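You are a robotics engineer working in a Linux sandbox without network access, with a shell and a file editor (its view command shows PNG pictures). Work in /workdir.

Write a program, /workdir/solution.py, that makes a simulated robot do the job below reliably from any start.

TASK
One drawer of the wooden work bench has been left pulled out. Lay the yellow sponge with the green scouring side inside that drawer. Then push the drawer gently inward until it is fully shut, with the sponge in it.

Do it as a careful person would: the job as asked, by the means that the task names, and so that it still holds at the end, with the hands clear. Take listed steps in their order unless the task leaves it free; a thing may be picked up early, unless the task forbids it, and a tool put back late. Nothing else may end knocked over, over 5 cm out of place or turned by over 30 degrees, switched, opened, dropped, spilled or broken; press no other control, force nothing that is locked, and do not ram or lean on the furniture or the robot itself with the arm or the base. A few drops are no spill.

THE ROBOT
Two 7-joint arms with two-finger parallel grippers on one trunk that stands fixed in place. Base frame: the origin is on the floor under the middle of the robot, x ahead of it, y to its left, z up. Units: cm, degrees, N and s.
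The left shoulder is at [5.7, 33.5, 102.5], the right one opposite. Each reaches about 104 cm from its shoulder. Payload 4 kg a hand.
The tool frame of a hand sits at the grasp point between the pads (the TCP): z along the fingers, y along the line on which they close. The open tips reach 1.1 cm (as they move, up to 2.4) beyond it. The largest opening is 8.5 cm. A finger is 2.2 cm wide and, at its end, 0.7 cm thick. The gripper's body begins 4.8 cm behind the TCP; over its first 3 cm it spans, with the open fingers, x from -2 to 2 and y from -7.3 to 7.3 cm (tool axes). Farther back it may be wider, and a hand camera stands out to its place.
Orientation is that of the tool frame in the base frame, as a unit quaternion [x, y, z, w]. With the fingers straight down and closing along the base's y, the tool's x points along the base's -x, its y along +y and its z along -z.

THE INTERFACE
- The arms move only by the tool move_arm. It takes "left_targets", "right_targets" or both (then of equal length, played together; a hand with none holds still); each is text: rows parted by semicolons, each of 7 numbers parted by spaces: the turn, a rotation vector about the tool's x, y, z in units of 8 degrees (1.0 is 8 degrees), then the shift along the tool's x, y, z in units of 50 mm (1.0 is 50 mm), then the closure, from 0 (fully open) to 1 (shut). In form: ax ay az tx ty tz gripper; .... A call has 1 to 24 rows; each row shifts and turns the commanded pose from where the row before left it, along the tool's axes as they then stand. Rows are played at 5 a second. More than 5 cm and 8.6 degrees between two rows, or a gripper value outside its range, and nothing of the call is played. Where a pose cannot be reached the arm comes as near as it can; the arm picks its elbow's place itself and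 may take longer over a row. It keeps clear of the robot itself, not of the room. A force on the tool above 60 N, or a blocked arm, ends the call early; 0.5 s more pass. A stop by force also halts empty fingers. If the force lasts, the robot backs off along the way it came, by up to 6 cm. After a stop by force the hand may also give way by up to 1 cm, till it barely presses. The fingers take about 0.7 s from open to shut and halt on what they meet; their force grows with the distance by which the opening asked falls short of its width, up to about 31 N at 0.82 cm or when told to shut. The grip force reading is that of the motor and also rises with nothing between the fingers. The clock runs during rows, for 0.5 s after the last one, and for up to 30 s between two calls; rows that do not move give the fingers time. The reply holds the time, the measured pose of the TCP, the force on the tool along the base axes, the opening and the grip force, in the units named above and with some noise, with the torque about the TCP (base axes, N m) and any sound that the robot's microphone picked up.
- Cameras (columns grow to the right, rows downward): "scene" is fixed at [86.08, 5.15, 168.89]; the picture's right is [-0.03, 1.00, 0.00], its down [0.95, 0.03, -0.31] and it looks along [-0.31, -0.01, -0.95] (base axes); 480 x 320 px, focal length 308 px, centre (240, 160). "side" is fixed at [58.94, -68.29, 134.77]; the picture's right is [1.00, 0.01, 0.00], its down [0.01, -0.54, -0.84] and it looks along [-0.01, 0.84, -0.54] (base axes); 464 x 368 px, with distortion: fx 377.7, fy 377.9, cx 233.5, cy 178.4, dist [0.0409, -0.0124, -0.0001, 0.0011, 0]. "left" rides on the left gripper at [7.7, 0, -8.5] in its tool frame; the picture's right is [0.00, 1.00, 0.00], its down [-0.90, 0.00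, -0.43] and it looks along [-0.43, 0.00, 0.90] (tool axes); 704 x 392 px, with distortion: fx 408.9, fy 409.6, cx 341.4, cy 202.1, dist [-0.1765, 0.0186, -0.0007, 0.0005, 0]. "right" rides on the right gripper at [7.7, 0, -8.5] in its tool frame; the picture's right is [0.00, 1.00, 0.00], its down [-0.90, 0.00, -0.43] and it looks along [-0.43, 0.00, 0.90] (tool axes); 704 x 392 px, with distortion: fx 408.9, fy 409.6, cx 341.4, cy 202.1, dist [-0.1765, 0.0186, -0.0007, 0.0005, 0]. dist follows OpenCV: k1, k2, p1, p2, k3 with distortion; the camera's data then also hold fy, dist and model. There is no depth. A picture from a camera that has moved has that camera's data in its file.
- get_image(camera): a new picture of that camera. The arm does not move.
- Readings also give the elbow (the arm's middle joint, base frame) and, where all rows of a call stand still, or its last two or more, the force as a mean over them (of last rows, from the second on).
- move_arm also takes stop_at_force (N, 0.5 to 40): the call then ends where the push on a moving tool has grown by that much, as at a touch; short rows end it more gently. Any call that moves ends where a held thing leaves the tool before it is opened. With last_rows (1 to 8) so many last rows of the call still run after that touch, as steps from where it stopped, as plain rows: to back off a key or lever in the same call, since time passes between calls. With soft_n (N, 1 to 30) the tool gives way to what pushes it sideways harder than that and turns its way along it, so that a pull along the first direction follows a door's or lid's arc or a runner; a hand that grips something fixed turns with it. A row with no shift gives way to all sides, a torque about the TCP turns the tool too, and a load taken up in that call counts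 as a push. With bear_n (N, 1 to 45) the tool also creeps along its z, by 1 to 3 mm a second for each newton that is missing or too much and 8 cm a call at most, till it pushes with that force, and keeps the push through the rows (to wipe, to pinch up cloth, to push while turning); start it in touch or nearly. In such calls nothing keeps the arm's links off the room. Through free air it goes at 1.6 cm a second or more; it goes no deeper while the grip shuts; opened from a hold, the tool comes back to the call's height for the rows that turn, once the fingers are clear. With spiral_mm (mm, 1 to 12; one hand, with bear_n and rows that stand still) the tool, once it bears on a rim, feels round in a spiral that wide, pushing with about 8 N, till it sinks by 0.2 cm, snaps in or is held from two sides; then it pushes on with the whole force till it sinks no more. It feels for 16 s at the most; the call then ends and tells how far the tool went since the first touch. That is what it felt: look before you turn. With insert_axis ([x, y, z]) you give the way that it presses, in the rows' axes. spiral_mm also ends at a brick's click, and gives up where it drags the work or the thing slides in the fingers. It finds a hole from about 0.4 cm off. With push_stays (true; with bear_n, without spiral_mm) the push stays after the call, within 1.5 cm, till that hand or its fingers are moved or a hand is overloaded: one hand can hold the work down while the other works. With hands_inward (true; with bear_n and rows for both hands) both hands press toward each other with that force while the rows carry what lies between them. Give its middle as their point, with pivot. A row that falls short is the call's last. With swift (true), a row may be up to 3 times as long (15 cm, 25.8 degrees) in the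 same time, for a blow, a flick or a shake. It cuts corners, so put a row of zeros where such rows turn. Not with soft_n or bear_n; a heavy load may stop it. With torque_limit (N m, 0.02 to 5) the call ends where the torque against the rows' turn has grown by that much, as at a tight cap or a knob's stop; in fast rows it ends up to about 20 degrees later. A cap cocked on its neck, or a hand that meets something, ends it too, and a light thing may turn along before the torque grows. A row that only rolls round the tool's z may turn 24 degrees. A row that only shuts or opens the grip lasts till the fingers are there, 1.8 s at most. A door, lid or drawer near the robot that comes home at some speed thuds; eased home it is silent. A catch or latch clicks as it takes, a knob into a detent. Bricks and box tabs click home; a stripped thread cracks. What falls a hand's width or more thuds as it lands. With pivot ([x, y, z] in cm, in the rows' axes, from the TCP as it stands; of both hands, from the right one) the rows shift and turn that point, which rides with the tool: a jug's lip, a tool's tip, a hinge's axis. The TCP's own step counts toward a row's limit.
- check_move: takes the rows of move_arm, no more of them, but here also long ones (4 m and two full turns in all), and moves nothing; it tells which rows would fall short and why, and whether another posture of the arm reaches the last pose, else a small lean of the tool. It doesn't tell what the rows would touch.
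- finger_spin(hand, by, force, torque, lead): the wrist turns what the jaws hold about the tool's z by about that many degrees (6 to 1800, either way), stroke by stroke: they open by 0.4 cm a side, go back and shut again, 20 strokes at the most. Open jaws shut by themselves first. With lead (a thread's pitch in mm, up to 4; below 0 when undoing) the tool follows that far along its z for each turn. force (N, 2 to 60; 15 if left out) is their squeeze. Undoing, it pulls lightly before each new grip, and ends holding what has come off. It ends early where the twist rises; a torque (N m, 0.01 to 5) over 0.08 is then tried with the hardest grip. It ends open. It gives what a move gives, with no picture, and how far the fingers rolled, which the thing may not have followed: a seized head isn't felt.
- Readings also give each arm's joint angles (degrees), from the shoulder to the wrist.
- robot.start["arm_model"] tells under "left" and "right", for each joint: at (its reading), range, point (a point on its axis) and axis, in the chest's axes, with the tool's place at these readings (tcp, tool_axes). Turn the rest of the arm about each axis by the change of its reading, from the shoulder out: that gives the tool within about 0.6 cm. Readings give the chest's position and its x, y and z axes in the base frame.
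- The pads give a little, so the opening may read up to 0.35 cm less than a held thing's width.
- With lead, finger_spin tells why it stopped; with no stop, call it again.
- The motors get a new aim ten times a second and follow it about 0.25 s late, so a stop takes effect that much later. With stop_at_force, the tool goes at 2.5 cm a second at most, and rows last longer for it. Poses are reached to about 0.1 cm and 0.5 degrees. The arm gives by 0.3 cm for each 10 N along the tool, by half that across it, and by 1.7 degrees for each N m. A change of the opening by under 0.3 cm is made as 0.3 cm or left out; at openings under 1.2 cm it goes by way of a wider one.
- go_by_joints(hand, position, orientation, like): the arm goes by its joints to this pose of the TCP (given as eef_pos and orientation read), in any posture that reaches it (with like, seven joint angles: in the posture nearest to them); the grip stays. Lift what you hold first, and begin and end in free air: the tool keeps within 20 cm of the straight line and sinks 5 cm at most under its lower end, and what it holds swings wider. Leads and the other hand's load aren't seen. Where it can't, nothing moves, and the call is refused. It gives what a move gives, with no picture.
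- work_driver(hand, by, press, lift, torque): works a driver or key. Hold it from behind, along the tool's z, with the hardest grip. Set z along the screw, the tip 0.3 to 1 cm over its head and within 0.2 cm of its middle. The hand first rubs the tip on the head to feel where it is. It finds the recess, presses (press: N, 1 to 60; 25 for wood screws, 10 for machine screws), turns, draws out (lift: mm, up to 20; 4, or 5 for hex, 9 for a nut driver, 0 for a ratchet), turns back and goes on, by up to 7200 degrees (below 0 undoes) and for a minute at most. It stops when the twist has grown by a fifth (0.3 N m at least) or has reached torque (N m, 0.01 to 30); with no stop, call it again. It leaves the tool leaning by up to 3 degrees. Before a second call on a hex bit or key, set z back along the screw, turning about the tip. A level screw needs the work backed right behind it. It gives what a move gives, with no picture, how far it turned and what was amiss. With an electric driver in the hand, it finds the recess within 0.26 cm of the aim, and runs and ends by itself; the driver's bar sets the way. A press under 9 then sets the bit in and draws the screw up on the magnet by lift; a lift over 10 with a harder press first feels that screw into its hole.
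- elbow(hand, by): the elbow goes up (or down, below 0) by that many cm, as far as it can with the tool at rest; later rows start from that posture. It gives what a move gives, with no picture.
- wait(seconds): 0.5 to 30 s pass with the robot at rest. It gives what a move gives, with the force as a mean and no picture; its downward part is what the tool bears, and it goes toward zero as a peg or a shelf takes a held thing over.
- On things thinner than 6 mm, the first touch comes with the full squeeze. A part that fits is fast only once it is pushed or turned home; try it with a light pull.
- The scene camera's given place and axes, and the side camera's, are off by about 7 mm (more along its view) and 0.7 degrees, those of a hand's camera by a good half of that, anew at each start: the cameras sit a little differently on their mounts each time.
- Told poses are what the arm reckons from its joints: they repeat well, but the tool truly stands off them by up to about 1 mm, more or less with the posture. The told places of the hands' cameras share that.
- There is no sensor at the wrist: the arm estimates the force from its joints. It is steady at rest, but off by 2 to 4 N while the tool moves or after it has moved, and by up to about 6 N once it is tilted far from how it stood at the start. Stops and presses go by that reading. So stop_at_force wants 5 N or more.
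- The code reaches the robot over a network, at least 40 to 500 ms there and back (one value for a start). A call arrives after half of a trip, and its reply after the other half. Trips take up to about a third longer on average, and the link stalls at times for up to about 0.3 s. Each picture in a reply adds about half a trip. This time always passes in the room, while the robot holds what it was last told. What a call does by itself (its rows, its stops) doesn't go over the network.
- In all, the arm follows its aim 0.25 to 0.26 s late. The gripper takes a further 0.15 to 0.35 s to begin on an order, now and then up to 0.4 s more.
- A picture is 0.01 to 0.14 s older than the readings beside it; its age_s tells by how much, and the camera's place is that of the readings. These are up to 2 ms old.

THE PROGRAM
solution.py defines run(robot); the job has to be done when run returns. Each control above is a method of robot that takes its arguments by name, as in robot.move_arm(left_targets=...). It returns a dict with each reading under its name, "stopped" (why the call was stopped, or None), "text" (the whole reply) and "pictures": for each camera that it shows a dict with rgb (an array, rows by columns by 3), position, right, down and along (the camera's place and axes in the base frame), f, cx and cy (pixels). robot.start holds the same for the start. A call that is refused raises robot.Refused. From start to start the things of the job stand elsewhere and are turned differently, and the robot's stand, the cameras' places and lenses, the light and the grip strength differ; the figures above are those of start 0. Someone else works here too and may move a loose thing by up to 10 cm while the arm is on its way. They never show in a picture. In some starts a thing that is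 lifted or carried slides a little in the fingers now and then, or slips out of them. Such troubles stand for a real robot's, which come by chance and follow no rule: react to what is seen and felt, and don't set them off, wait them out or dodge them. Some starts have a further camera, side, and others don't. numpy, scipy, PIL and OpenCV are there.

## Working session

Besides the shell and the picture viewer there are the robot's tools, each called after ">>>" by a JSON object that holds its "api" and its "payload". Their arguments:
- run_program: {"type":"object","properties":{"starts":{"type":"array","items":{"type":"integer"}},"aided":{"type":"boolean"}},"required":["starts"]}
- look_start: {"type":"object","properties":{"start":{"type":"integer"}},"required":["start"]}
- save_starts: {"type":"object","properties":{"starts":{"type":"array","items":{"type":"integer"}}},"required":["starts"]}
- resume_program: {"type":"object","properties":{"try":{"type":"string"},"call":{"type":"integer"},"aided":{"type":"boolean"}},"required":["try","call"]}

Start 0 reads:
t: 0.0
left_eef_pos: [52.67, 27.14, 99.02]
left_orientation: [-0.001, 1.0, 0.0, 0.0]
left_ft_force: [0.0, 0.0, 0.0]
left_torque: [0.0, 0.0, 0.0]
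left_grip_width: 8.52
left_grasp_force: 0.1
left_joint angles: [-31.0, 43.5, -72.9, 83.9, 41.5, 83.0, 137.6]
left_elbow: [29.92, 48.5, 133.38]
right_eef_pos: [50.98, -18.81, 100.83]
right_orientation: [0.0, 1.0, 0.0, -0.001]
right_ft_force: [0.0, 0.0, 0.0]
right_torque: [0.0, 0.0, 0.0]
right_grip_width: 8.52
right_grasp_force: 0.1
right_joint angles: [-12.3, 32.3, -49.9, 81.6, 24.7, 77.6, 141.5]
right_elbow: [27.41, -38.4, 138.29]
chest position: [0.0, -0.0, 102.48]
chest axes: [[1.0, 0.0, 0.0], [0.0, 1.0, 0.0], [0.0, 0.0, 1.0]]
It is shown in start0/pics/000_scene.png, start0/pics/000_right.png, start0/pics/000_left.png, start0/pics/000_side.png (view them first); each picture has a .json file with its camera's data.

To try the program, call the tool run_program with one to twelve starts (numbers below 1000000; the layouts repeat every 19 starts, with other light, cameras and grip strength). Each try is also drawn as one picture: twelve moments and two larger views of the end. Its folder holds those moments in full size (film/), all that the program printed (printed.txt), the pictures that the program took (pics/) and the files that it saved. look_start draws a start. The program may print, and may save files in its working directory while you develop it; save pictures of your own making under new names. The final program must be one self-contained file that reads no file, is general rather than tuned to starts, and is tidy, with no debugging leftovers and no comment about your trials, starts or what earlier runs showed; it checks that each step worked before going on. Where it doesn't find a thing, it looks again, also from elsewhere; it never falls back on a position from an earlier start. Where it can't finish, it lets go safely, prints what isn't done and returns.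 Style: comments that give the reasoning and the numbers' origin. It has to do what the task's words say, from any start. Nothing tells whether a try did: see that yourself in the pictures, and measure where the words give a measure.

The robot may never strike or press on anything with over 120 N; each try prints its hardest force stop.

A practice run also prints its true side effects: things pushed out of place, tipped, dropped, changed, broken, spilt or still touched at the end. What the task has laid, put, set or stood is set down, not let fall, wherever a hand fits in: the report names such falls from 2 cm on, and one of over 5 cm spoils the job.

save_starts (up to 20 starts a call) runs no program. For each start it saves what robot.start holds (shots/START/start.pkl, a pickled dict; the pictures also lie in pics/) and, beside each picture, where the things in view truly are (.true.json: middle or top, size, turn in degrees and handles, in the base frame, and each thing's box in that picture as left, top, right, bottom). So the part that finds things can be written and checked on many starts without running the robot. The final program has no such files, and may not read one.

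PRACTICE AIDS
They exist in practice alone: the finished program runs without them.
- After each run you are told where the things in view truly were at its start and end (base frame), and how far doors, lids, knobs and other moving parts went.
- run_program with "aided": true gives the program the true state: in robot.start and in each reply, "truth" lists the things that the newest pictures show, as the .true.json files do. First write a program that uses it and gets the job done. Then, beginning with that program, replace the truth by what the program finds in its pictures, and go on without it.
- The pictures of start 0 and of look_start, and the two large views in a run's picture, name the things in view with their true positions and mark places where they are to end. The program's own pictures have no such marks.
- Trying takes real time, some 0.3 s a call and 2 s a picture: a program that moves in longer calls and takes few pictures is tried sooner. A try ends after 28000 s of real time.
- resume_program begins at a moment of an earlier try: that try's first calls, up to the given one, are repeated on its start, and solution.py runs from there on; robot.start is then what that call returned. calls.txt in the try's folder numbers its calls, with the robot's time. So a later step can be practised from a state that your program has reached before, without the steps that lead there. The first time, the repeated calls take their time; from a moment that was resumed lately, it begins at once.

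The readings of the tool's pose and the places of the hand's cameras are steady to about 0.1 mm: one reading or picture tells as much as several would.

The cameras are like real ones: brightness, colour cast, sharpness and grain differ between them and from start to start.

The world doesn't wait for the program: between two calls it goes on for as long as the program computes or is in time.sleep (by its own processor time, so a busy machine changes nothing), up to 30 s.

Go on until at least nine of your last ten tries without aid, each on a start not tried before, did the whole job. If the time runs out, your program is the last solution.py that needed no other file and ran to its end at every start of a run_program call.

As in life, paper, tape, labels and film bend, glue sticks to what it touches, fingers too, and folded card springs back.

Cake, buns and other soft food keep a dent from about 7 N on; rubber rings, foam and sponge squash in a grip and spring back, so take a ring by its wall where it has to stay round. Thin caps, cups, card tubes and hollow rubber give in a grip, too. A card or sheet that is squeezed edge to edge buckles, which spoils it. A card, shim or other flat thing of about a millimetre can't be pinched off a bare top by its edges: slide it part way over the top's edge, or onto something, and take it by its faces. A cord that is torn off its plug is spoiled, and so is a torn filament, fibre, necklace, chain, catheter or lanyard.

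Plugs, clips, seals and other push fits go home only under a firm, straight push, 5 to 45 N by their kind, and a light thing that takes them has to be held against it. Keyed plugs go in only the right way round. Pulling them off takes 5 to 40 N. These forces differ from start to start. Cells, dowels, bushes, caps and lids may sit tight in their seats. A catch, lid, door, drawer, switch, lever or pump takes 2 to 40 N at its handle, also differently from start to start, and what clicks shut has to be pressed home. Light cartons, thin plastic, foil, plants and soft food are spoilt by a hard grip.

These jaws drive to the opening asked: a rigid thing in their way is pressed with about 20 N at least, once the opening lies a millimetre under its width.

```bash
cd /workdir; ls -laR . | head -50; cat start0/pics/*.json; nproc; free -g; python3 -c "import cv2, scipy, numpy, sys; print(cv2.__version__, scipy.__version__, numpy.__version__, sys.version)"
```

```text
.:
total 16
drwxr-xr-x  4 agent agent 4096 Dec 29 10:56 .
drwxr-xr-x 22 root  root  4096 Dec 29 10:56 ..
drwxr-xr-x  2 agent agent 4096 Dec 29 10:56 pics
drwxr-xr-x  3 agent agent 4096 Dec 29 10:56 start0

./pics:
total 8
drwxr-xr-x 2 agent agent 4096 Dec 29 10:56 .
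drwxr-xr-x 4 agent agent 4096 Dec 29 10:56 ..

./start0:
total 12
drwxr-xr-x 3 agent agent 4096 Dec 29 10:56 .
drwxr-xr-x 4 agent agent 4096 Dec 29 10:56 ..
drwxr-xr-x 2 agent agent 4096 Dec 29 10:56 pics

./start0/pics:
total 1140
drwxr-xr-x 2 agent agent   4096 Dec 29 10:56 .
drwxr-xr-x 3 agent agent   4096 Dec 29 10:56 ..
-rw-r--r-- 1 agent agent    270 Jan  1  1970 000_left.json
-rw-r--r-- 1 agent agent 327902 Jan  1  1970 000_left.png
-rw-r--r-- 1 agent agent    273 Jan  1  1970 000_right.json
-rw-r--r-- 1 agent agent 329148 Jan  1  1970 000_right.png
-rw-r--r-- 1 agent agent    195 Jan  1  1970 000_scene.json
-rw-r--r-- 1 agent agent 218373 Jan  1  1970 000_scene.png
-rw-r--r-- 1 agent agent    274 Jan  1  1970 000_side.json
-rw-r--r-- 1 agent agent 257412 Jan  1  1970 000_side.png
{"position": [44.98, 27.06, 107.46], "right": [-0.002, 1.0, 0.0001], "down": [0.9031, 0.0017, 0.4294], "along": [0.4294, 0.001, -0.9031], "f": 408.9, "cx": 341.4, "cy": 202.1, "fy": 409.6, "dist": [-0.1765, 0.0186, -0.0007, 0.0005, 0], "model": "radial", "age_s": 0.043}{"position": [43.24, -18.82, 109.39], "right": [-0.0007, 1.0, -0.001], "down": [0.9035, 0.001, 0.4286], "along": [0.4286, -0.0005, -0.9035], "f": 408.9, "cx": 341.4, "cy": 202.1, "fy": 409.6, "dist": [-0.1765, 0.0186, -0.0007, 0.0005, 0], "model": "radial", "age_s": 0.019}{"position": [86.08, 5.15, 168.89], "right": [-0.0317, 0.9995, 0.0], "down": [0.9514, 0.0302, -0.3065], "along": [-0.3064, -0.0097, -0.9519], "f": 308.5, "cx": 240.0, "cy": 160.0, "age_s": 0.018}{"position": [58.94, -68.29, 134.77], "right": [0.9999, 0.0108, 0.0], "down": [0.0058, -0.5439, -0.8391], "along": [-0.009, 0.8391, -0.5439], "f": 377.7, "cx": 233.5, "cy": 178.4, "fy": 377.9, "dist": [0.0409, -0.0124, -0.0001, 0.0011, 0], "model": "radial", "age_s":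 0.036}2
               total        used        free      shared  buff/cache   available
Mem:               3           0           3           0           0           3
Swap:              0           0           0
4.12.0 1.16.1 2.3.5 3.13.15 (main, Aug  5 2026, 12:25:43) [GCC 15.3.0]
```

View /workdir/start0/pics/000_scene.png

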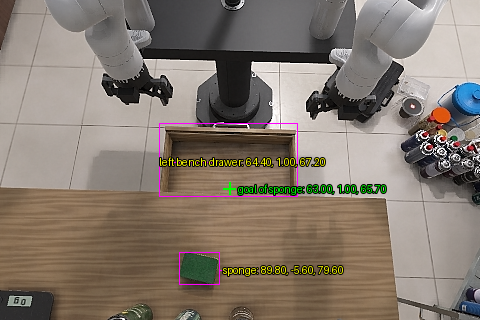

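View /workdir/start0/pics/000_right.png

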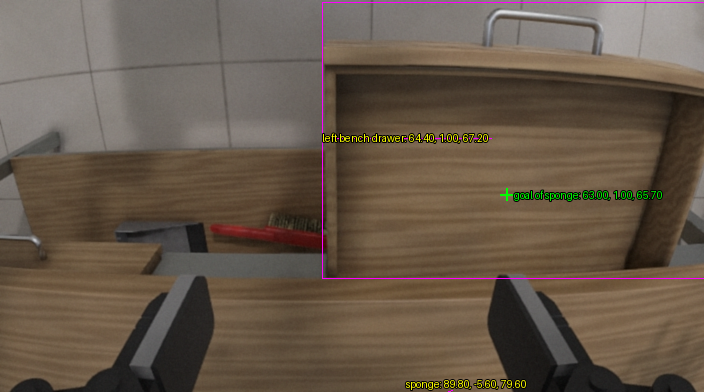

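View /workdir/start0/pics/000_left.png

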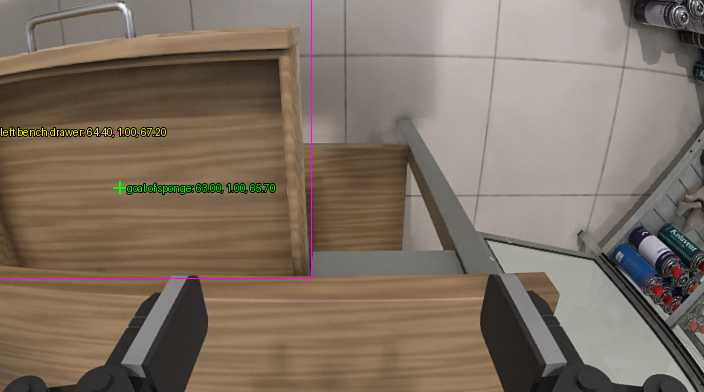

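View /workdir/start0/pics/000_side.png

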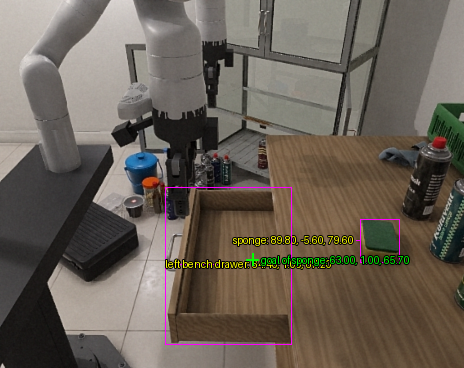

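>>> {"api": "save_starts", "payload": {"starts": [0,1,2,3,4,5,6,7,8,9,10,11,12,13,14,15,16,17,18]}}

```text
shots/0: start.pkl, pics/000_scene.true.json, pics/000_right.true.json, pics/000_left.true.json, pics/000_side.true.json
shots/1: start.pkl, pics/000_scene.true.json, pics/000_right.true.json, pics/000_left.true.json, pics/000_side.true.json
shots/2: start.pkl, pics/000_scene.true.json, pics/000_right.true.json, pics/000_left.true.json, pics/000_side.true.json
shots/3: start.pkl, pics/000_scene.true.json, pics/000_right.true.json, pics/000_left.true.json, pics/000_side.true.json
shots/4: start.pkl, pics/000_scene.true.json, pics/000_right.true.json, pics/000_left.true.json, pics/000_side.true.json
shots/5: start.pkl, pics/000_scene.true.json, pics/000_right.true.json, pics/000_left.true.json, pics/000_side.true.json
shots/6: start.pkl, pics/000_scene.true.json, pics/000_right.true.json, pics/000_left.true.json, pics/000_side.true.json
shots/7: start.pkl, pics/000_scene.true.json, pics/000_right.true.json, pics/000_left.true.json, pics/000_side.true.json
shots/8: start.pkl, pics/000_scene.true.json, pics/000_right.true.json, pics/000_left.true.json, pics/000_side.true.json
shots/9: start.pkl, pics/000_scene.true.json, pics/000_right.true.json, pics/000_left.true.json, pics/000_side.true.json
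shots/10: start.pkl, pics/000_scene.true.json, pics/000_right.true.json, pics/000_left.true.json, pics/000_side.true.json
shots/11: start.pkl, pics/000_scene.true.json, pics/000_right.true.json, pics/000_left.true.json, pics/000_side.true.json
shots/12: start.pkl, pics/000_scene.true.json, pics/000_right.true.json, pics/000_left.true.json, pics/000_side.true.json
shots/13: start.pkl, pics/000_scene.true.json, pics/000_right.true.json, pics/000_left.true.json, pics/000_side.true.json
shots/14: start.pkl, pics/000_scene.true.json, pics/000_right.true.json, pics/000_left.true.json, pics/000_side.true.json
shots/15: start.pkl, pics/000_scene.true.json, pics/000_right.true.json, pics/000_left.true.json, pics/000_side.true.json
shots/16: start.pkl, pics/000_scene.true.json, pics/000_right.true.json, pics/000_left.true.json, pics/000_side.true.json
shots/17: start.pkl, pics/000_scene.true.json, pics/000_right.true.json, pics/000_left.true.json, pics/000_side.true.json
shots/18: start.pkl, pics/000_scene.true.json, pics/000_right.true.json, pics/000_left.true.json, pics/000_side.true.json
```

```bash
cd /workdir; ls shots/0 shots/0/pics; cat shots/0/pics/000_scene.true.json; echo; python3 -c "
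import pickle
s=pickle.load(open('shots/0/start.pkl','rb'))
for k,v in s.items():
    if k=='pictures':
        for c,p in v.items(): print(c,{a:(b if a!='rgb' else b.shape) for a,b in p.items()})
    else: print(k,repr(v))
"
for i in $(seq 0 18); do echo $i; cat shots/$i/pics/000_scene.true.json | tr -d '\n '; echo; done
```

```text
shots/0:
pics
start.pkl

shots/0/pics:
000_left.json
000_left.png
000_left.true.json
000_right.json
000_right.png
000_right.true.json
000_scene.json
000_scene.png
000_scene.true.json
000_side.json
000_side.png
000_side.true.json
{"time_s": 0.0, "things": [{"name": "sponge", "centre": [89.8, -5.6, 79.6], "corners": [[87.7, -0.6, 78.3], [86.0, -9.4, 79.7], [91.9, -10.6, 78.3], [93.6, -1.8, 78.3]], "top_z": 81.2, "box": [179, 252, 219, 284]}, {"name": "inside of the left bench drawer", "top": [63.0, 1.0, 65.7], "size": [26.0, 38.0], "yaw": 0.0}, {"name": "left bench drawer", "centre": [64.4, 1.0, 67.2], "handles": [[42.8, 1.0, 69.0]], "moves": "slides", "axis": [-1.0, 0.0, 0.0], "now": 25.0, "shut_open": [0.0, 32.0], "box": [159, 123, 297, 196]}]}
stopped None
text 't: 0.0\nleft_eef_pos: [52.67, 27.14, 99.02]\nleft_orientation: [-0.001, 1.0, 0.0, 0.0]\nleft_ft_force: [0.0, 0.0, 0.0]\nleft_torque: [0.0, 0.0, 0.0]\nleft_grip_width: 8.52\nleft_grasp_force: 0.1\nleft_joint angles: [-31.0, 43.5, -72.9, 83.9, 41.5, 83.0, 137.6]\nleft_elbow: [29.92, 48.5, 133.38]\nright_eef_pos: [50.98, -18.81, 100.83]\nright_orientation: [0.0, 1.0, 0.0, -0.001]\nright_ft_force: [0.0, 0.0, 0.0]\nright_torque: [0.0, 0.0, 0.0]\nright_grip_width: 8.52\nright_grasp_force: 0.1\nright_joint angles: [-12.3, 32.3, -49.9, 81.6, 24.7, 77.6, 141.5]\nright_elbow: [27.41, -38.4, 138.29]\nchest position: [0.0, -0.0, 102.48]\nchest axes: [[1.0, 0.0, 0.0], [0.0, 1.0, 0.0], [0.0, 0.0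, 1.0]]'
t 0.0
left_eef_pos [52.67, 27.14, 99.02]
left_orientation [-0.001, 1.0, 0.0, 0.0]
left_ft_force [0.0, 0.0, 0.0]
left_torque [0.0, 0.0, 0.0]
left_grip_width 8.52
left_grasp_force 0.1
left_joint angles [-31.0, 43.5, -72.9, 83.9, 41.5, 83.0, 137.6]
left_elbow [29.92, 48.5, 133.38]
right_eef_pos [50.98, -18.81, 100.83]
right_orientation [0.0, 1.0, 0.0, -0.001]
right_ft_force [0.0, 0.0, 0.0]
right_torque [0.0, 0.0, 0.0]
right_grip_width 8.52
right_grasp_force 0.1
right_joint angles [-12.3, 32.3, -49.9, 81.6, 24.7, 77.6, 141.5]
right_elbow [27.41, -38.4, 138.29]
chest position [0.0, -0.0, 102.48]
chest axes [[1.0, 0.0, 0.0], [0.0, 1.0, 0.0], [0.0, 0.0, 1.0]]
scene {'position': array([ 86.08,   5.15, 168.89]), 'right': array([-0.0317,  0.9995,  0.    ]), 'down': array([ 0.9514,  0.0302, -0.3065]), 'along': array([-0.3064, -0.0097, -0.9519]), 'f': 308.5, 'cx': 240.0, 'cy': 160.0, 'age_s': 0.018, 'rgb': (320, 480, 3)}
right {'position': array([ 43.24, -18.82, 109.39]), 'right': array([-7.e-04,  1.e+00, -1.e-03]), 'down': array([0.9035, 0.001 , 0.4286]), 'along': array([ 4.286e-01, -5.000e-04, -9.035e-01]), 'f': 408.9, 'cx': 341.4, 'cy': 202.1, 'fy': 409.6, 'dist': array([-0.1765,  0.0186, -0.0007,  0.0005,  0.    ]), 'model': 'radial', 'age_s': 0.019, 'rgb': (392, 704, 3)}
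left {'position': array([ 44.98,  27.06, 107.46]), 'right': array([-2.e-03,  1.e+00,  1.e-04]), 'down': array([0.9031, 0.0017, 0.4294]), 'along': array([ 0.4294,  0.001 , -0.9031]), 'f': 408.9, 'cx': 341.4, 'cy': 202.1, 'fy': 409.6, 'dist': array([-0.1765,  0.0186, -0.0007,  0.0005,  0.    ]), 'model': 'radial', 'age_s': 0.043, 'rgb': (392, 704, 3)}
side {'position': array([ 58.94, -68.29, 134.77]), 'right': array([0.9999, 0.0108, 0.    ]), 'down': array([ 0.0058, -0.5439, -0.8391]), 'along': array([-0.009 ,  0.8391, -0.5439]), 'f': 377.7, 'cx': 233.5, 'cy': 178.4, 'fy': 377.9, 'dist': array([ 0.0409, -0.0124, -0.0001,  0.0011,  0.    ]), 'model': 'radial', 'age_s': 0.036, 'rgb': (368, 464, 3)}
arm_model {'left': {'at': [-31.0, 43.48, -72.93, 83.86, 41.52, 82.97, 137.62], 'range': [[-175.0, 175.0], [-126.0, 126.0], [-175.0, 175.0], [2.0, 145.0], [-175.0, 175.0], [-117.0, 117.0], [-175.0, 175.0]], 'point': [[6.0, 33.0, -12.84], [5.72, 33.46, 0.0], [17.8, 41.46, 15.26], [29.93, 48.53, 30.95], [44.95, 34.22, 28.8], [52.71, 27.14, 27.49], [52.69, 27.13, 10.75]], 'axis': [[0.0, 0.0, -1.0], [-0.515, 0.8572, 0.0], [0.5899, 0.3544, 0.7256], [0.4434, 0.6089, -0.6578], [0.7341, -0.6677, -0.1233], [0.6729, 0.7398, 0.0], [-0.0006, 0.0006, -1.0]], 'slides': [False, False, False, False, False, False, False], 'tcp': [52.68, 27.14, -3.46], 'tool_axes': [[-1.0, -0.0015, 0.0006], [-0.0015, 1.0, 0.0006], [-0.0006, 0.0006, -1.0]]}, 'right': {'at': [-12.3, 32.26, -49.92, 81.63, 24.7, 77.56, 141.46], 'range': [[-175.0, 175.0], [-126.0, 126.0], [-175.0, 175.0], [2.0, 145.0], [-175.0, 175.0], [-117.0, 117.0], [-175.0, 175.0]], 'point': [[6.0, -33.0, -12.84], [5.89, -33.53, 0.0], [16.72, -36.54, 17.79], [27.38, -38.44, 35.84], [42.98, -25.27, 31.58], [51.05, -18.82, 29.28], [51.02, -18.81, 12.54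]], 'axis': [[0.0, 0.0, 1.0], [0.213, 0.9771, 0.0], [-0.5215, 0.1137, -0.8456], [-0.4951, 0.7669, 0.4084], [-0.7635, -0.6084, 0.2169], [-0.6231, 0.7821, 0.0006], [0.0015, 0.0005, 1.0]], 'slides': [False, False, False, False, False, False, False], 'tcp': [50.99, -18.82, -1.67], 'tool_axes': [[-1.0, 0.0, 0.0015], [0.0, 1.0, -0.0005], [-0.0015, -0.0005, -1.0]]}}
0
{"time_s":0.0,"things":[{"name":"sponge","centre":[89.8,-5.6,79.6],"corners":[[87.7,-0.6,78.3],[86.0,-9.4,79.7],[91.9,-10.6,78.3],[93.6,-1.8,78.3]],"top_z":81.2,"box":[179,252,219,284]},{"name":"insideoftheleftbenchdrawer","top":[63.0,1.0,65.7],"size":[26.0,38.0],"yaw":0.0},{"name":"leftbenchdrawer","centre":[64.4,1.0,67.2],"handles":[[42.8,1.0,69.0]],"moves":"slides","axis":[-1.0,0.0,0.0],"now":25.0,"shut_open":[0.0,32.0],"box":[159,123,297,196]}]}
1
{"time_s":0.0,"things":[{"name":"sponge","centre":[80.0,19.0,79.6],"corners":[[79.0,24.3,80.9],[74.7,20.1,78.3],[81.0,13.7,78.3],[85.3,17.9,78.3]],"top_z":81.2,"box":[95,230,152,272]},{"name":"insideoftheleftbenchdrawer","top":[53.0,21.0,65.7],"size":[26.0,38.0],"yaw":0.0},{"name":"leftbenchdrawer","centre":[54.4,21.0,67.2],"handles":[[32.8,21.0,69.0]],"moves":"slides","axis":[-1.0,0.0,0.0],"now":25.0,"shut_open":[0.0,32.0],"box":[172,81,364,293]}]}
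2
{"time_s":0.0,"things":[{"name":"sponge","centre":[75.7,6.6,79.6],"corners":[[73.5,11.5,78.3],[72.0,2.7,80.9],[77.9,1.7,78.3],[79.4,10.5,78.3]],"top_z":81.2,"box":[115,224,167,282]},{"name":"insideoftheleftbenchdrawer","top":[58.0,11.0,65.7],"size":[26.0,38.0],"yaw":0.0},{"name":"leftbenchdrawer","centre":[59.4,11.0,67.2],"handles":[[37.8,11.0,69.0]],"moves":"slides","axis":[-1.0,0.0,0.0],"now":25.0,"shut_open":[0.0,32.0],"box":[143,100,336,314]}]}
3
{"time_s":0.0,"things":[{"name":"sponge","centre":[73.6,9.8,79.6],"corners":[[76.5,14.3,79.7],[70.5,14.2,78.3],[70.7,5.3,78.3],[76.7,5.4,78.3]],"top_z":81.2,"box":[116,98,165,145]},{"name":"insideoftheleftbenchdrawer","top":[58.0,16.0,65.7],"size":[26.0,38.0],"yaw":0.0},{"name":"leftbenchdrawer","centre":[59.4,16.0,67.2],"handles":[[37.8,16.0,69.0]],"moves":"slides","axis":[-1.0,0.0,0.0],"now":25.0,"shut_open":[0.0,32.0],"box":[100,114,293,320]}]}
4
{"time_s":0.0,"things":[{"name":"sponge","centre":[87.2,24.0,79.6],"corners":[[83.0,27.4,79.7],[82.5,21.4,78.3],[91.4,20.6,78.3],[91.9,26.6,78.3]],"top_z":81.2,"box":[345,184,393,223]},{"name":"insideoftheleftbenchdrawer","top":[58.0,16.0,65.7],"size":[26.0,38.0],"yaw":0.0},{"name":"leftbenchdrawer","centre":[59.4,16.0,67.2],"handles":[[37.8,16.0,69.0]],"moves":"slides","axis":[-1.0,0.0,0.0],"now":25.0,"shut_open":[0.0,32.0],"box":[152,111,286,297]}]}
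5
{"time_s":0.0,"things":[{"name":"sponge","centre":[84.8,11.7,79.6],"corners":[[88.8,15.3,78.3],[79.9,14.0,78.3],[80.8,8.1,78.3],[89.7,9.4,80.9]],"top_z":81.2,"box":[252,255,295,303]},{"name":"insideoftheleftbenchdrawer","top":[58.0,21.0,65.7],"size":[26.0,38.0],"yaw":0.0},{"name":"leftbenchdrawer","centre":[59.4,21.0,67.2],"handles":[[37.8,21.0,69.0]],"moves":"slides","axis":[-1.0,0.0,0.0],"now":25.0,"shut_open":[0.0,32.0],"box":[161,94,328,224]}]}
6
{"time_s":0.0,"things":[{"name":"sponge","centre":[73.0,15.8,79.6],"corners":[[75.5,20.5,80.9],[69.6,20.0,78.3],[70.5,11.1,78.3],[76.4,11.6,79.7]],"top_z":81.2,"box":[122,232,175,286]},{"name":"insideoftheleftbenchdrawer","top":[58.0,21.0,65.7],"size":[26.0,38.0],"yaw":0.0},{"name":"leftbenchdrawer","centre":[59.4,21.0,67.2],"handles":[[37.8,21.0,69.0]],"moves":"slides","axis":[-1.0,0.0,0.0],"now":25.0,"shut_open":[0.0,32.0],"box":[151,124,343,320]}]}
7
{"time_s":0.0,"things":[{"name":"sponge","centre":[65.4,-54.4,79.6],"corners":[[66.9,-49.2,78.3],[60.1,-55.0,78.3],[63.9,-59.6,78.3],[70.8,-53.8,79.7]],"top_z":81.2,"box":[284,82,313,108]},{"name":"insideoftheleftbenchdrawer","top":[48.8,-26.2,65.7],"size":[26.0,38.0],"yaw":-45.0},{"name":"leftbenchdrawer","centre":[49.8,-27.1,67.2],"handles":[[34.5,-11.9,69.0]],"moves":"slides","axis":[-0.71,0.71,0.0],"now":25.0,"shut_open":[0.0,32.0],"box":[172,127,304,231]},{"name":"valvecap","centre":[72.9,-59.6,97.0],"size":[2.5,2.5,1.8],"yaw":-140.0,"tilt":0,"foot_top_z":[96.1,97.9],"box":[310,40,318,49]},{"name":"gascanwiththefirtree","centre":[62.9,-68.2,87.5],"size":[6.6,6.6,19.1],"yaw":-137.0,"tilt":0,"foot_top_z":[78.0,97.1],"box":[323,57,349,100]},{"name":"gascanwiththechequeredstripes","centre":[72.9,-59.6,87.5],"size":[6.7,6.7,19.1],"yaw":-140.0,"tilt":0,"foot_top_z":[78.0,97.1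],"box":[294,42,322,86]},{"name":"valvecap","centre":[73.6,-77.3,97.0],"size":[2.5,2.5,1.8],"yaw":-102.0,"tilt":0,"foot_top_z":[96.1,97.9],"box":[355,25,364,34]},{"name":"valvecap","centre":[81.9,-49.2,97.0],"size":[2.5,2.5,1.8],"yaw":-150.0,"tilt":0,"foot_top_z":[96.1,97.9],"box":[272,28,279,38]},{"name":"gascanwiththeburnerring","centre":[73.6,-77.3,87.5],"size":[6.7,6.7,19.1],"yaw":-102.0,"tilt":0,"foot_top_z":[78.0,97.1],"box":[332,27,363,69]},{"name":"gascanwiththehills","centre":[81.9,-49.2,87.5],"size":[6.7,6.7,19.1],"yaw":-150.0,"tilt":0,"foot_top_z":[78.0,97.1],"box":[262,31,284,75]},{"name":"gascanwiththepot","centre":[82.4,-69.0,87.5],"size":[6.6,6.6,19.1],"yaw":-154.0,"tilt":0,"foot_top_z":[78.0,97.1],"box":[309,15,334,59]},{"name":"valvecap","centre":[90.2,-59.8,97.0],"size":[2.5,2.5,1.8],"yaw":-160.0,"tilt":0,"foot_top_z":[96.1,97.9],"box":[290,4,298,13]}]}
8
{"time_s":0.0,"things":[{"name":"sponge","centre":[81.5,-28.5,79.6],"corners":[[81.2,-23.1,78.3],[76.7,-30.9,78.3],[81.8,-33.9,78.3],[86.3,-26.1,80.9]],"top_z":81.2,"box":[125,230,160,271]},{"name":"insideoftheleftbenchdrawer","top":[63.0,11.0,65.7],"size":[26.0,38.0],"yaw":0.0},{"name":"leftbenchdrawer","centre":[64.4,11.0,67.2],"handles":[[42.8,11.0,69.0]],"moves":"slides","axis":[-1.0,0.0,0.0],"now":25.0,"shut_open":[0.0,32.0],"box":[223,188,387,320]}]}
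9
{"time_s":0.0,"things":[{"name":"sponge","centre":[84.2,8.9,79.6],"corners":[[82.9,14.1,79.7],[79.9,5.7,80.9],[85.5,3.7,79.7],[88.5,12.1,78.3]],"top_z":81.2,"box":[99,95,150,146]},{"name":"insideoftheleftbenchdrawer","top":[63.0,21.0,65.7],"size":[26.0,38.0],"yaw":0.0},{"name":"leftbenchdrawer","centre":[64.4,21.0,67.2],"handles":[[42.8,21.0,69.0]],"moves":"slides","axis":[-1.0,0.0,0.0],"now":25.0,"shut_open":[0.0,32.0],"box":[132,115,300,320]}]}
10
{"time_s":0.0,"things":[{"name":"sponge","centre":[69.4,-15.3,79.6],"corners":[[72.6,-11.0,79.7],[64.2,-14.0,80.9],[66.2,-19.6,78.3],[74.6,-16.6,78.3]],"top_z":81.2,"box":[230,71,255,101]},{"name":"insideoftheleftbenchdrawer","top":[53.0,11.0,65.7],"size":[26.0,38.0],"yaw":0.0},{"name":"leftbenchdrawer","centre":[54.4,11.0,67.2],"handles":[[32.8,11.0,69.0]],"moves":"slides","axis":[-1.0,0.0,0.0],"now":25.0,"shut_open":[0.0,32.0],"box":[147,121,264,218]},{"name":"valvecap","centre":[93.7,-6.1,97.0],"size":[2.5,2.5,1.8],"yaw":-95.0,"tilt":0,"foot_top_z":[96.1,97.9],"box":[189,1,197,11]}]}
11
{"time_s":0.0,"things":[{"name":"sponge","centre":[71.9,-7.0,79.6],"corners":[[69.1,-2.4,78.3],[68.7,-11.4,78.3],[74.7,-11.6,78.3],[75.1,-2.7,79.7]],"top_z":81.2,"box":[196,257,235,289]},{"name":"insideoftheleftbenchdrawer","top":[58.0,11.0,65.7],"size":[26.0,38.0],"yaw":0.0},{"name":"leftbenchdrawer","centre":[59.4,11.0,67.2],"handles":[[37.8,11.0,69.0]],"moves":"slides","axis":[-1.0,0.0,0.0],"now":25.0,"shut_open":[0.0,32.0],"box":[184,146,342,248]}]}
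12
{"time_s":0.0,"things":[{"name":"sponge","centre":[68.1,-14.4,79.6],"corners":[[66.7,-9.2,79.7],[62.8,-13.7,80.9],[69.5,-19.6,78.3],[73.4,-15.1,78.3]],"top_z":81.2,"box":[323,194,369,233]},{"name":"insideoftheleftbenchdrawer","top":[58.0,16.0,65.7],"size":[26.0,38.0],"yaw":0.0},{"name":"leftbenchdrawer","centre":[59.4,16.0,67.2],"handles":[[37.8,16.0,69.0]],"moves":"slides","axis":[-1.0,0.0,0.0],"now":25.0,"shut_open":[0.0,32.0],"box":[203,46,319,209]}]}
13
{"time_s":0.0,"things":[{"name":"sponge","centre":[80.5,4.0,79.6],"corners":[[85.0,6.9,78.3],[76.1,7.0,78.3],[76.0,1.1,79.7],[84.9,1.0,80.9]],"top_z":81.2,"box":[286,75,314,110]},{"name":"insideoftheleftbenchdrawer","top":[63.0,16.0,65.7],"size":[26.0,38.0],"yaw":0.0},{"name":"leftbenchdrawer","centre":[64.4,16.0,67.2],"handles":[[42.8,16.0,69.0]],"moves":"slides","axis":[-1.0,0.0,0.0],"now":25.0,"shut_open":[0.0,32.0],"box":[166,109,320,216]}]}
14
{"time_s":0.0,"things":[{"name":"sponge","centre":[82.3,-7.3,79.6],"corners":[[79.9,-2.5,80.9],[76.9,-7.7,78.3],[84.7,-12.1,78.3],[87.7,-6.9,78.3]],"top_z":81.2,"box":[98,215,148,254]},{"name":"insideoftheleftbenchdrawer","top":[53.0,11.0,65.7],"size":[26.0,38.0],"yaw":0.0},{"name":"leftbenchdrawer","centre":[54.4,11.0,67.2],"handles":[[32.8,11.0,69.0]],"moves":"slides","axis":[-1.0,0.0,0.0],"now":25.0,"shut_open":[0.0,32.0],"box":[203,104,401,306]}]}
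15
{"time_s":0.0,"things":[{"name":"sponge","centre":[88.4,-28.2,79.6],"corners":[[92.1,-24.2,78.3],[83.3,-26.3,78.3],[84.7,-32.2,78.3],[93.4,-30.1,79.7]],"top_z":81.2,"box":[150,249,181,287]},{"name":"insideoftheleftbenchdrawer","top":[63.0,16.0,65.7],"size":[26.0,38.0],"yaw":0.0},{"name":"leftbenchdrawer","centre":[64.4,16.0,67.2],"handles":[[42.8,16.0,69.0]],"moves":"slides","axis":[-1.0,0.0,0.0],"now":25.0,"shut_open":[0.0,32.0],"box":[225,119,356,196]}]}
16
{"time_s":0.0,"things":[{"name":"sponge","centre":[69.8,13.8,79.6],"corners":[[72.5,18.5,78.3],[64.5,14.5,80.9],[67.1,9.1,78.3],[75.1,13.1,78.3]],"top_z":81.2,"box":[219,81,249,115]},{"name":"insideoftheleftbenchdrawer","top":[58.0,11.0,65.7],"size":[26.0,38.0],"yaw":0.0},{"name":"leftbenchdrawer","centre":[59.4,11.0,67.2],"handles":[[37.8,11.0,69.0]],"moves":"slides","axis":[-1.0,0.0,0.0],"now":25.0,"shut_open":[0.0,32.0],"box":[176,120,312,202]}]}
17
{"time_s":0.0,"things":[{"name":"sponge","centre":[76.6,17.4,79.6],"corners":[[77.4,22.7,78.3],[72.0,20.1,79.7],[75.8,12.1,80.9],[81.2,14.7,79.7]],"top_z":81.2,"box":[156,245,199,280]},{"name":"insideoftheleftbenchdrawer","top":[53.0,21.0,65.7],"size":[26.0,38.0],"yaw":0.0},{"name":"leftbenchdrawer","centre":[54.4,21.0,67.2],"handles":[[32.8,21.0,69.0]],"moves":"slides","axis":[-1.0,0.0,0.0],"now":25.0,"shut_open":[0.0,32.0],"box":[173,103,346,264]},{"name":"gascanwiththehills","centre":[92.7,30.4,87.5],"size":[6.7,6.7,19.1],"yaw":-104.0,"tilt":0,"foot_top_z":[78.0,97.1]}]}
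18
{"time_s":0.0,"things":[{"name":"sponge","centre":[77.7,27.9,79.6],"corners":[[81.3,31.9,78.3],[72.6,29.7,78.3],[74.1,23.9,78.3],[82.8,26.1,80.9]],"top_z":81.2,"box":[196,242,232,286]},{"name":"insideoftheleftbenchdrawer","top":[58.0,16.0,65.7],"size":[26.0,38.0],"yaw":0.0},{"name":"leftbenchdrawer","centre":[59.4,16.0,67.2],"handles":[[37.8,16.0,69.0]],"moves":"slides","axis":[-1.0,0.0,0.0],"now":25.0,"shut_open":[0.0,32.0],"box":[163,99,319,244]}]}
```

```bash
cd /workdir; mkdir -p dev; cat > dev/mont.py <<'E'
import pickle,cv2,numpy as np,sys
def load(i): return pickle.load(open(f'/workdir/shots/{i}/start.pkl','rb'))
def mont(ims,cols,size,labels=None):
    W,H=size; rows=(len(ims)+cols-1)//cols
    out=np.zeros((rows*H,cols*W,3),np.uint8)
    for k,im in enumerate(ims):
        s=min(W/im.shape[1],H/im.shape[0])
        r=cv2.resize(im,(int(im.shape[1]*s),int(im.shape[0]*s)),interpolation=cv2.INTER_AREA if s<1 else cv2.INTER_CUBIC).copy()
        if labels: cv2.putText(r,str(labels[k]),(4,16),0,0.55,(255,0,255),2)
        out[k//cols*H:k//cols*H+r.shape[0],k%cols*W:k%cols*W+r.shape[1]]=r
    return out
def save(n,im): cv2.imwrite(n,im[...,::-1])
if __name__=='__main__':
    S=[load(i) for i in range(19)]
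    for i,s in enumerate(S):
        p=s['pictures']
        print(i,s['left_eef_pos'],s['right_eef_pos'],s['chest position'],s['left_orientation'],s['right_orientation'])
        for c in ('scene','side','left'):
            print('    ',c,p[c]['rgb'].shape,p[c]['position'],np.round(p[c]['along'],2),p[c]['f'],p[c].get('dist'),p[c].get('model'))
    save('dev/m_scene_a.png',mont([s['pictures']['scene']['rgb'] for s in S[:9]],3,(520,380),list(range(9))))
    save('dev/m_scene_b.png',mont([s['pictures']['scene']['rgb'] for s in S[9:]],4,(480,360),list(range(9,19))))
    save('dev/m_side.png',mont([s['pictures']['side']['rgb'] for s in S],5,(380,300),list(range(19))))
E
python3 dev/mont.py
```

```text
0 [52.67, 27.14, 99.02] [50.98, -18.81, 100.83] [0.0, -0.0, 102.48] [-0.001, 1.0, 0.0, 0.0] [0.0, 1.0, 0.0, -0.001]
     scene (320, 480, 3) [ 86.08   5.15 168.89] [-0.31 -0.01 -0.95] 308.5 None None
     side (368, 464, 3) [ 58.94 -68.29 134.77] [-0.01  0.84 -0.54] 377.7 [ 0.0409 -0.0124 -0.0001  0.0011  0.    ] radial
     left (392, 704, 3) [ 44.98  27.06 107.46] [ 0.43  0.   -0.9 ] 408.9 [-0.1765  0.0186 -0.0007  0.0005  0.    ] radial
1 [42.99, 45.62, 106.01] [45.55, -6.59, 108.17] [-0.0, -0.02, 102.47] [0.001, 1.0, 0.0, 0.0] [0.001, 1.0, 0.0, 0.0]
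     scene (320, 480, 3) [ 65.91  36.99 168.22] [-0.15 -0.24 -0.96] 438.9 None None
     side (368, 464, 3) [ 35.23  92.26 181.6 ] [ 0.1  -0.64 -0.76] 499.4 [ 0.0409 -0.0124 -0.0001  0.0011  0.    ] radial
     left (392, 704, 3) [ 35.35  45.65 114.42] [ 0.43  0.   -0.9 ] 408.9 [-0.1765  0.0186 -0.0007  0.0005  0.    ] radial
2 [49.7, 29.0, 101.84] [45.23, -7.85, 106.27] [0.01, 0.02, 102.48] [0.0, 1.0, 0.0, 0.0] [0.0, 1.0, 0.0, -0.001]
     scene (320, 480, 3) [ 68.79  25.53 166.43] [-0.2  -0.23 -0.95] 439.6 None None
     side (368, 464, 3) [ 33.41 -88.39 149.83] [ 0.11  0.86 -0.51] 499.4 [ 0.0409 -0.0124 -0.0001  0.0011  0.    ] radial
     left (392, 704, 3) [ 41.98  28.97 110.25] [ 0.43 -0.   -0.9 ] 408.9 [-0.1765  0.0186 -0.0007  0.0005  0.    ] radial
3 [55.19, 36.18, 99.26] [44.73, -10.75, 109.39] [-0.0, 0.02, 102.48] [-0.001, 1.0, 0.0, 0.0] [0.0, 1.0, 0.0, 0.0]
     scene (320, 480, 3) [ 22.64  36.37 166.79] [ 0.28 -0.35 -0.89] 439.6 None None
     side (368, 464, 3) [ 36.14  87.12 128.48] [ 0.1  -0.89 -0.44] 497.0 [ 0.0409 -0.0124 -0.0001  0.0011  0.    ] radial
     left (392, 704, 3) [ 47.52  36.24 107.68] [ 0.43  0.   -0.9 ] 408.9 [-0.1765  0.0186 -0.0007  0.0005  0.    ] radial
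4 [50.14, 40.3, 102.9] [37.27, -4.97, 102.8] [-0.02, -0.0, 102.48] [0.001, 1.0, 0.0, 0.0] [0.0, 1.0, 0.001, -0.001]
     scene (320, 480, 3) [ 60.29   3.34 172.39] [-0.07  0.23 -0.97] 385.3 None None
     side (368, 464, 3) [ 26.43 -48.26 185.75] [ 0.3   0.55 -0.78] 499.4 [ 0.0409 -0.0124 -0.0001  0.0011  0.    ] radial
     left (392, 704, 3) [ 42.4   40.32 111.31] [ 0.43  0.   -0.9 ] 408.9 [-0.1765  0.0186 -0.0007  0.0005  0.    ] radial
5 [51.04, 50.57, 102.33] [53.51, -9.16, 100.8] [0.01, -0.01, 102.5] [0.0, 1.0, 0.0, 0.0] [-0.001, 1.0, 0.001, 0.0]
     scene (320, 480, 3) [ 78.51   6.13 167.77] [-0.26  0.13 -0.96] 335.4 None None
     side (368, 464, 3) [ 10.14  58.82 151.94] [ 0.55 -0.41 -0.73] 499.4 [ 0.0409 -0.0124 -0.0001  0.0011  0.    ] radial
     left (392, 704, 3) [ 43.35  50.65 110.76] [ 0.43  0.   -0.9 ] 408.9 [-0.1765  0.0186 -0.0007  0.0005  0.    ] radial
6 [42.05, 43.77, 109.81] [37.39, -4.3, 106.26] [0.0, 0.02, 102.48] [0.0, 1.0, 0.0, 0.0] [0.0, 1.0, 0.0, 0.0]
     scene (320, 480, 3) [ 59.16  28.64 170.55] [-0.14 -0.21 -0.97] 422.4 None None
     side (368, 464, 3) [ 70.32 -66.93 165.77] [-0.22  0.76 -0.61] 499.4 [ 0.0409 -0.0124 -0.0001  0.0011  0.    ] radial
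     left (392, 704, 3) [ 34.41  43.78 118.23] [ 0.43  0.   -0.9 ] 408.9 [-0.1765  0.0186 -0.0007  0.0005  0.    ] radial
7 [54.17, -4.1, 107.24] [49.66, -56.58, 106.25] [0.01, 0.01, 102.49] [0.0, 1.0, 0.0, 0.0] [0.0, 1.0, -0.001, 0.0]
     scene (320, 480, 3) [ 17.72 -12.24 170.75] [ 0.31 -0.11 -0.94] 272.0 None None
     side (368, 464, 3) [ 82.06  55.77 174.23] [-0.35 -0.66 -0.66] 499.4 [ 0.0409 -0.0124 -0.0001  0.0011  0.    ] radial
     left (392, 704, 3) [ 46.42  -4.13 115.65] [ 0.43  0.   -0.9 ] 408.9 [-0.1765  0.0186 -0.0007  0.0005  0.    ] radial
8 [49.46, 22.65, 100.98] [31.66, -56.57, 105.01] [-0.0, -0.01, 102.48] [-0.001, 1.0, 0.001, 0.0] [0.0, 1.0, 0.0, 0.0]
     scene (320, 480, 3) [ 84.19   6.3  179.34] [-0.38 -0.23 -0.9 ] 353.6 None None
     side (368, 464, 3) [ 62.74 -72.27 166.48] [-0.13  0.56 -0.82] 434.6 [ 0.0409 -0.0124 -0.0001  0.0011  0.    ] radial
     left (392, 704, 3) [ 41.75  22.68 109.42] [ 0.43  0.   -0.9 ] 408.9 [-0.1765  0.0186 -0.0007  0.0005  0.    ] radial
9 [46.51, 43.43, 101.74] [45.04, -9.19, 109.62] [-0.01, 0.0, 102.47] [0.001, 1.0, 0.0, 0.0] [0.0, 1.0, 0.0, 0.0]
     scene (320, 480, 3) [ 49.    25.97 171.01] [ 0.08 -0.2  -0.98] 439.6 None None
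     side (368, 464, 3) [ 67.93 -51.22 133.79] [-0.14  0.82 -0.56] 416.9 [ 0.0409 -0.0124 -0.0001  0.0011  0.    ] radial
     left (392, 704, 3) [ 38.79  43.42 110.17] [ 0.43  0.   -0.9 ] 408.9 [-0.1765  0.0186 -0.0007  0.0005  0.    ] radial
10 [41.49, 19.8, 108.28] [51.25, -18.01, 104.7] [-0.01, -0.02, 102.47] [0.0, 1.0, 0.0, 0.0] [0.0, 1.0, -0.001, 0.0]
     scene (320, 480, 3) [ 23.34   4.83 172.23] [ 0.22 -0.09 -0.97] 273.2 None None
     side (368, 464, 3) [ 49.09  66.7  147.61] [-0.11 -0.75 -0.65] 477.8 [ 0.0409 -0.0124 -0.0001  0.0011  0.    ] radial
     left (392, 704, 3) [ 33.81  19.84 116.69] [ 0.43 -0.   -0.9 ] 408.9 [-0.1765  0.0186 -0.0007  0.0005  0.    ] radial
11 [48.84, 23.71, 101.69] [44.21, -12.63, 105.73] [0.01, -0.01, 102.49] [0.001, 1.0, 0.0, 0.0] [0.0, 1.0, 0.0, 0.001]
     scene (320, 480, 3) [ 87.02  -2.4  200.01] [-0.33  0.08 -0.94] 439.6 None None
     side (368, 464, 3) [ 70.85 -44.1  149.58] [-0.27  0.58 -0.77] 499.4 [ 0.0409 -0.0124 -0.0001  0.0011  0.    ] radial
     left (392, 704, 3) [ 41.15  23.75 110.14] [ 0.43 -0.   -0.9 ] 408.9 [-0.1765  0.0186 -0.0007  0.0005  0.    ] radial
12 [51.6, 35.62, 100.67] [44.88, -60.19, 103.85] [0.01, -0.0, 102.48] [0.0, 1.0, 0.0, 0.0] [0.0, 1.0, -0.001, 0.0]
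     scene (320, 480, 3) [ 40.41 -19.17 191.46] [ 0.04  0.2  -0.98] 439.6 None None
     side (368, 464, 3) [ -1.4   59.61 147.8 ] [ 0.52 -0.61 -0.59] 493.7 [ 0.0409 -0.0124 -0.0001  0.0011  0.    ] radial
     left (392, 704, 3) [ 43.94  35.57 109.08] [ 0.43  0.   -0.9 ] 408.9 [-0.1765  0.0186 -0.0007  0.0005  0.    ] radial
13 [53.07, 33.3, 101.42] [53.27, -10.92, 101.98] [0.01, 0.01, 102.49] [0.0, 1.0, 0.0, 0.0] [0.001, 1.0, 0.0, 0.001]
     scene (320, 480, 3) [ 22.45   7.98 203.99] [ 0.25  0.06 -0.97] 439.6 None None
     side (368, 464, 3) [ 76.36 -44.04 146.39] [-0.26  0.68 -0.68] 486.6 [ 0.0409 -0.0124 -0.0001  0.0011  0.    ] radial
     left (392, 704, 3) [ 45.35  33.27 109.84] [ 0.43 -0.   -0.9 ] 408.9 [-0.1765  0.0186 -0.0007  0.0005  0.    ] radial
14 [46.37, 28.35, 107.43] [43.68, -14.36, 106.2] [0.01, -0.0, 102.49] [0.001, 1.0, 0.001, 0.0] [0.0, 1.0, 0.0, 0.0]
     scene (320, 480, 3) [ 69.01  17.97 173.13] [-0.18 -0.21 -0.96] 439.6 None None
     side (368, 464, 3) [ 65.57 -64.68 135.  ] [-0.14  0.8  -0.59] 391.1 [ 0.0409 -0.0124 -0.0001  0.0011  0.    ] radial
     left (392, 704, 3) [ 38.71  28.37 115.85] [ 0.43  0.   -0.9 ] 408.9 [-0.1765  0.0186 -0.0007  0.0005  0.    ] radial
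15 [46.64, 27.99, 108.43] [42.26, -18.18, 106.42] [-0.0, -0.01, 102.49] [0.0, 1.0, 0.0, 0.0] [0.0, 1.0, 0.0, 0.001]
     scene (320, 480, 3) [ 79.77  -4.64 178.6 ] [-0.22  0.03 -0.98] 306.8 None None
     side (368, 464, 3) [ 65.02  62.19 158.89] [-0.13 -0.67 -0.73] 428.6 [ 0.0409 -0.0124 -0.0001  0.0011  0.    ] radial
     left (392, 704, 3) [ 38.95  28.01 116.86] [ 0.43 -0.   -0.9 ] 408.9 [-0.1765  0.0186 -0.0007  0.0005  0.    ] radial
16 [49.99, 37.82, 102.86] [52.83, -12.92, 100.1] [0.01, -0.01, 102.46] [0.0, 1.0, 0.0, 0.0] [0.0, 1.0, 0.002, 0.001]
     scene (320, 480, 3) [ 22.97  13.72 168.81] [ 0.28 -0.   -0.96] 306.1 None None
     side (368, 464, 3) [ 74.17  59.66 149.55] [-0.27 -0.62 -0.74] 499.4 [ 0.0409 -0.0124 -0.0001  0.0011  0.    ] radial
     left (392, 704, 3) [ 42.35  37.78 111.28] [ 0.43  0.   -0.9 ] 408.9 [-0.1765  0.0186 -0.0007  0.0005  0.    ] radial
17 [54.17, 42.69, 102.51] [37.57, -0.68, 100.67] [0.02, 0.01, 102.48] [0.0, 1.0, 0.0, 0.0] [0.0, 1.0, 0.001, 0.0]
     scene (320, 480, 3) [ 55.6   20.5  170.59] [-0.09 -0.07 -0.99] 352.8 None None
     side (368, 464, 3) [ 34.85  85.67 139.22] [ 0.11 -0.82 -0.57] 436.6 [ 0.0409 -0.0124 -0.0001  0.0011  0.    ] radial
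     left (392, 704, 3) [ 46.47  42.64 110.93] [ 0.43 -0.   -0.9 ] 408.9 [-0.1765  0.0186 -0.0007  0.0005  0.    ] radial
18 [48.67, 45.29, 99.8] [37.54, -3.09, 101.35] [-0.01, -0.01, 102.48] [0.0, 1.0, 0.0, 0.001] [-0.001, 1.0, 0.0, 0.001]
     scene (320, 480, 3) [ 66.69  28.28 167.61] [-0.17 -0.14 -0.98] 314.4 None None
     side (368, 464, 3) [ 45.9  -43.51 138.29] [-0.01  0.8  -0.61] 412.9 [ 0.0409 -0.0124 -0.0001  0.0011  0.    ] radial
     left (392, 704, 3) [ 40.93  45.29 108.18] [ 0.43  0.   -0.9 ] 408.9 [-0.1765  0.0186 -0.0007  0.0005  0.    ] radial
```

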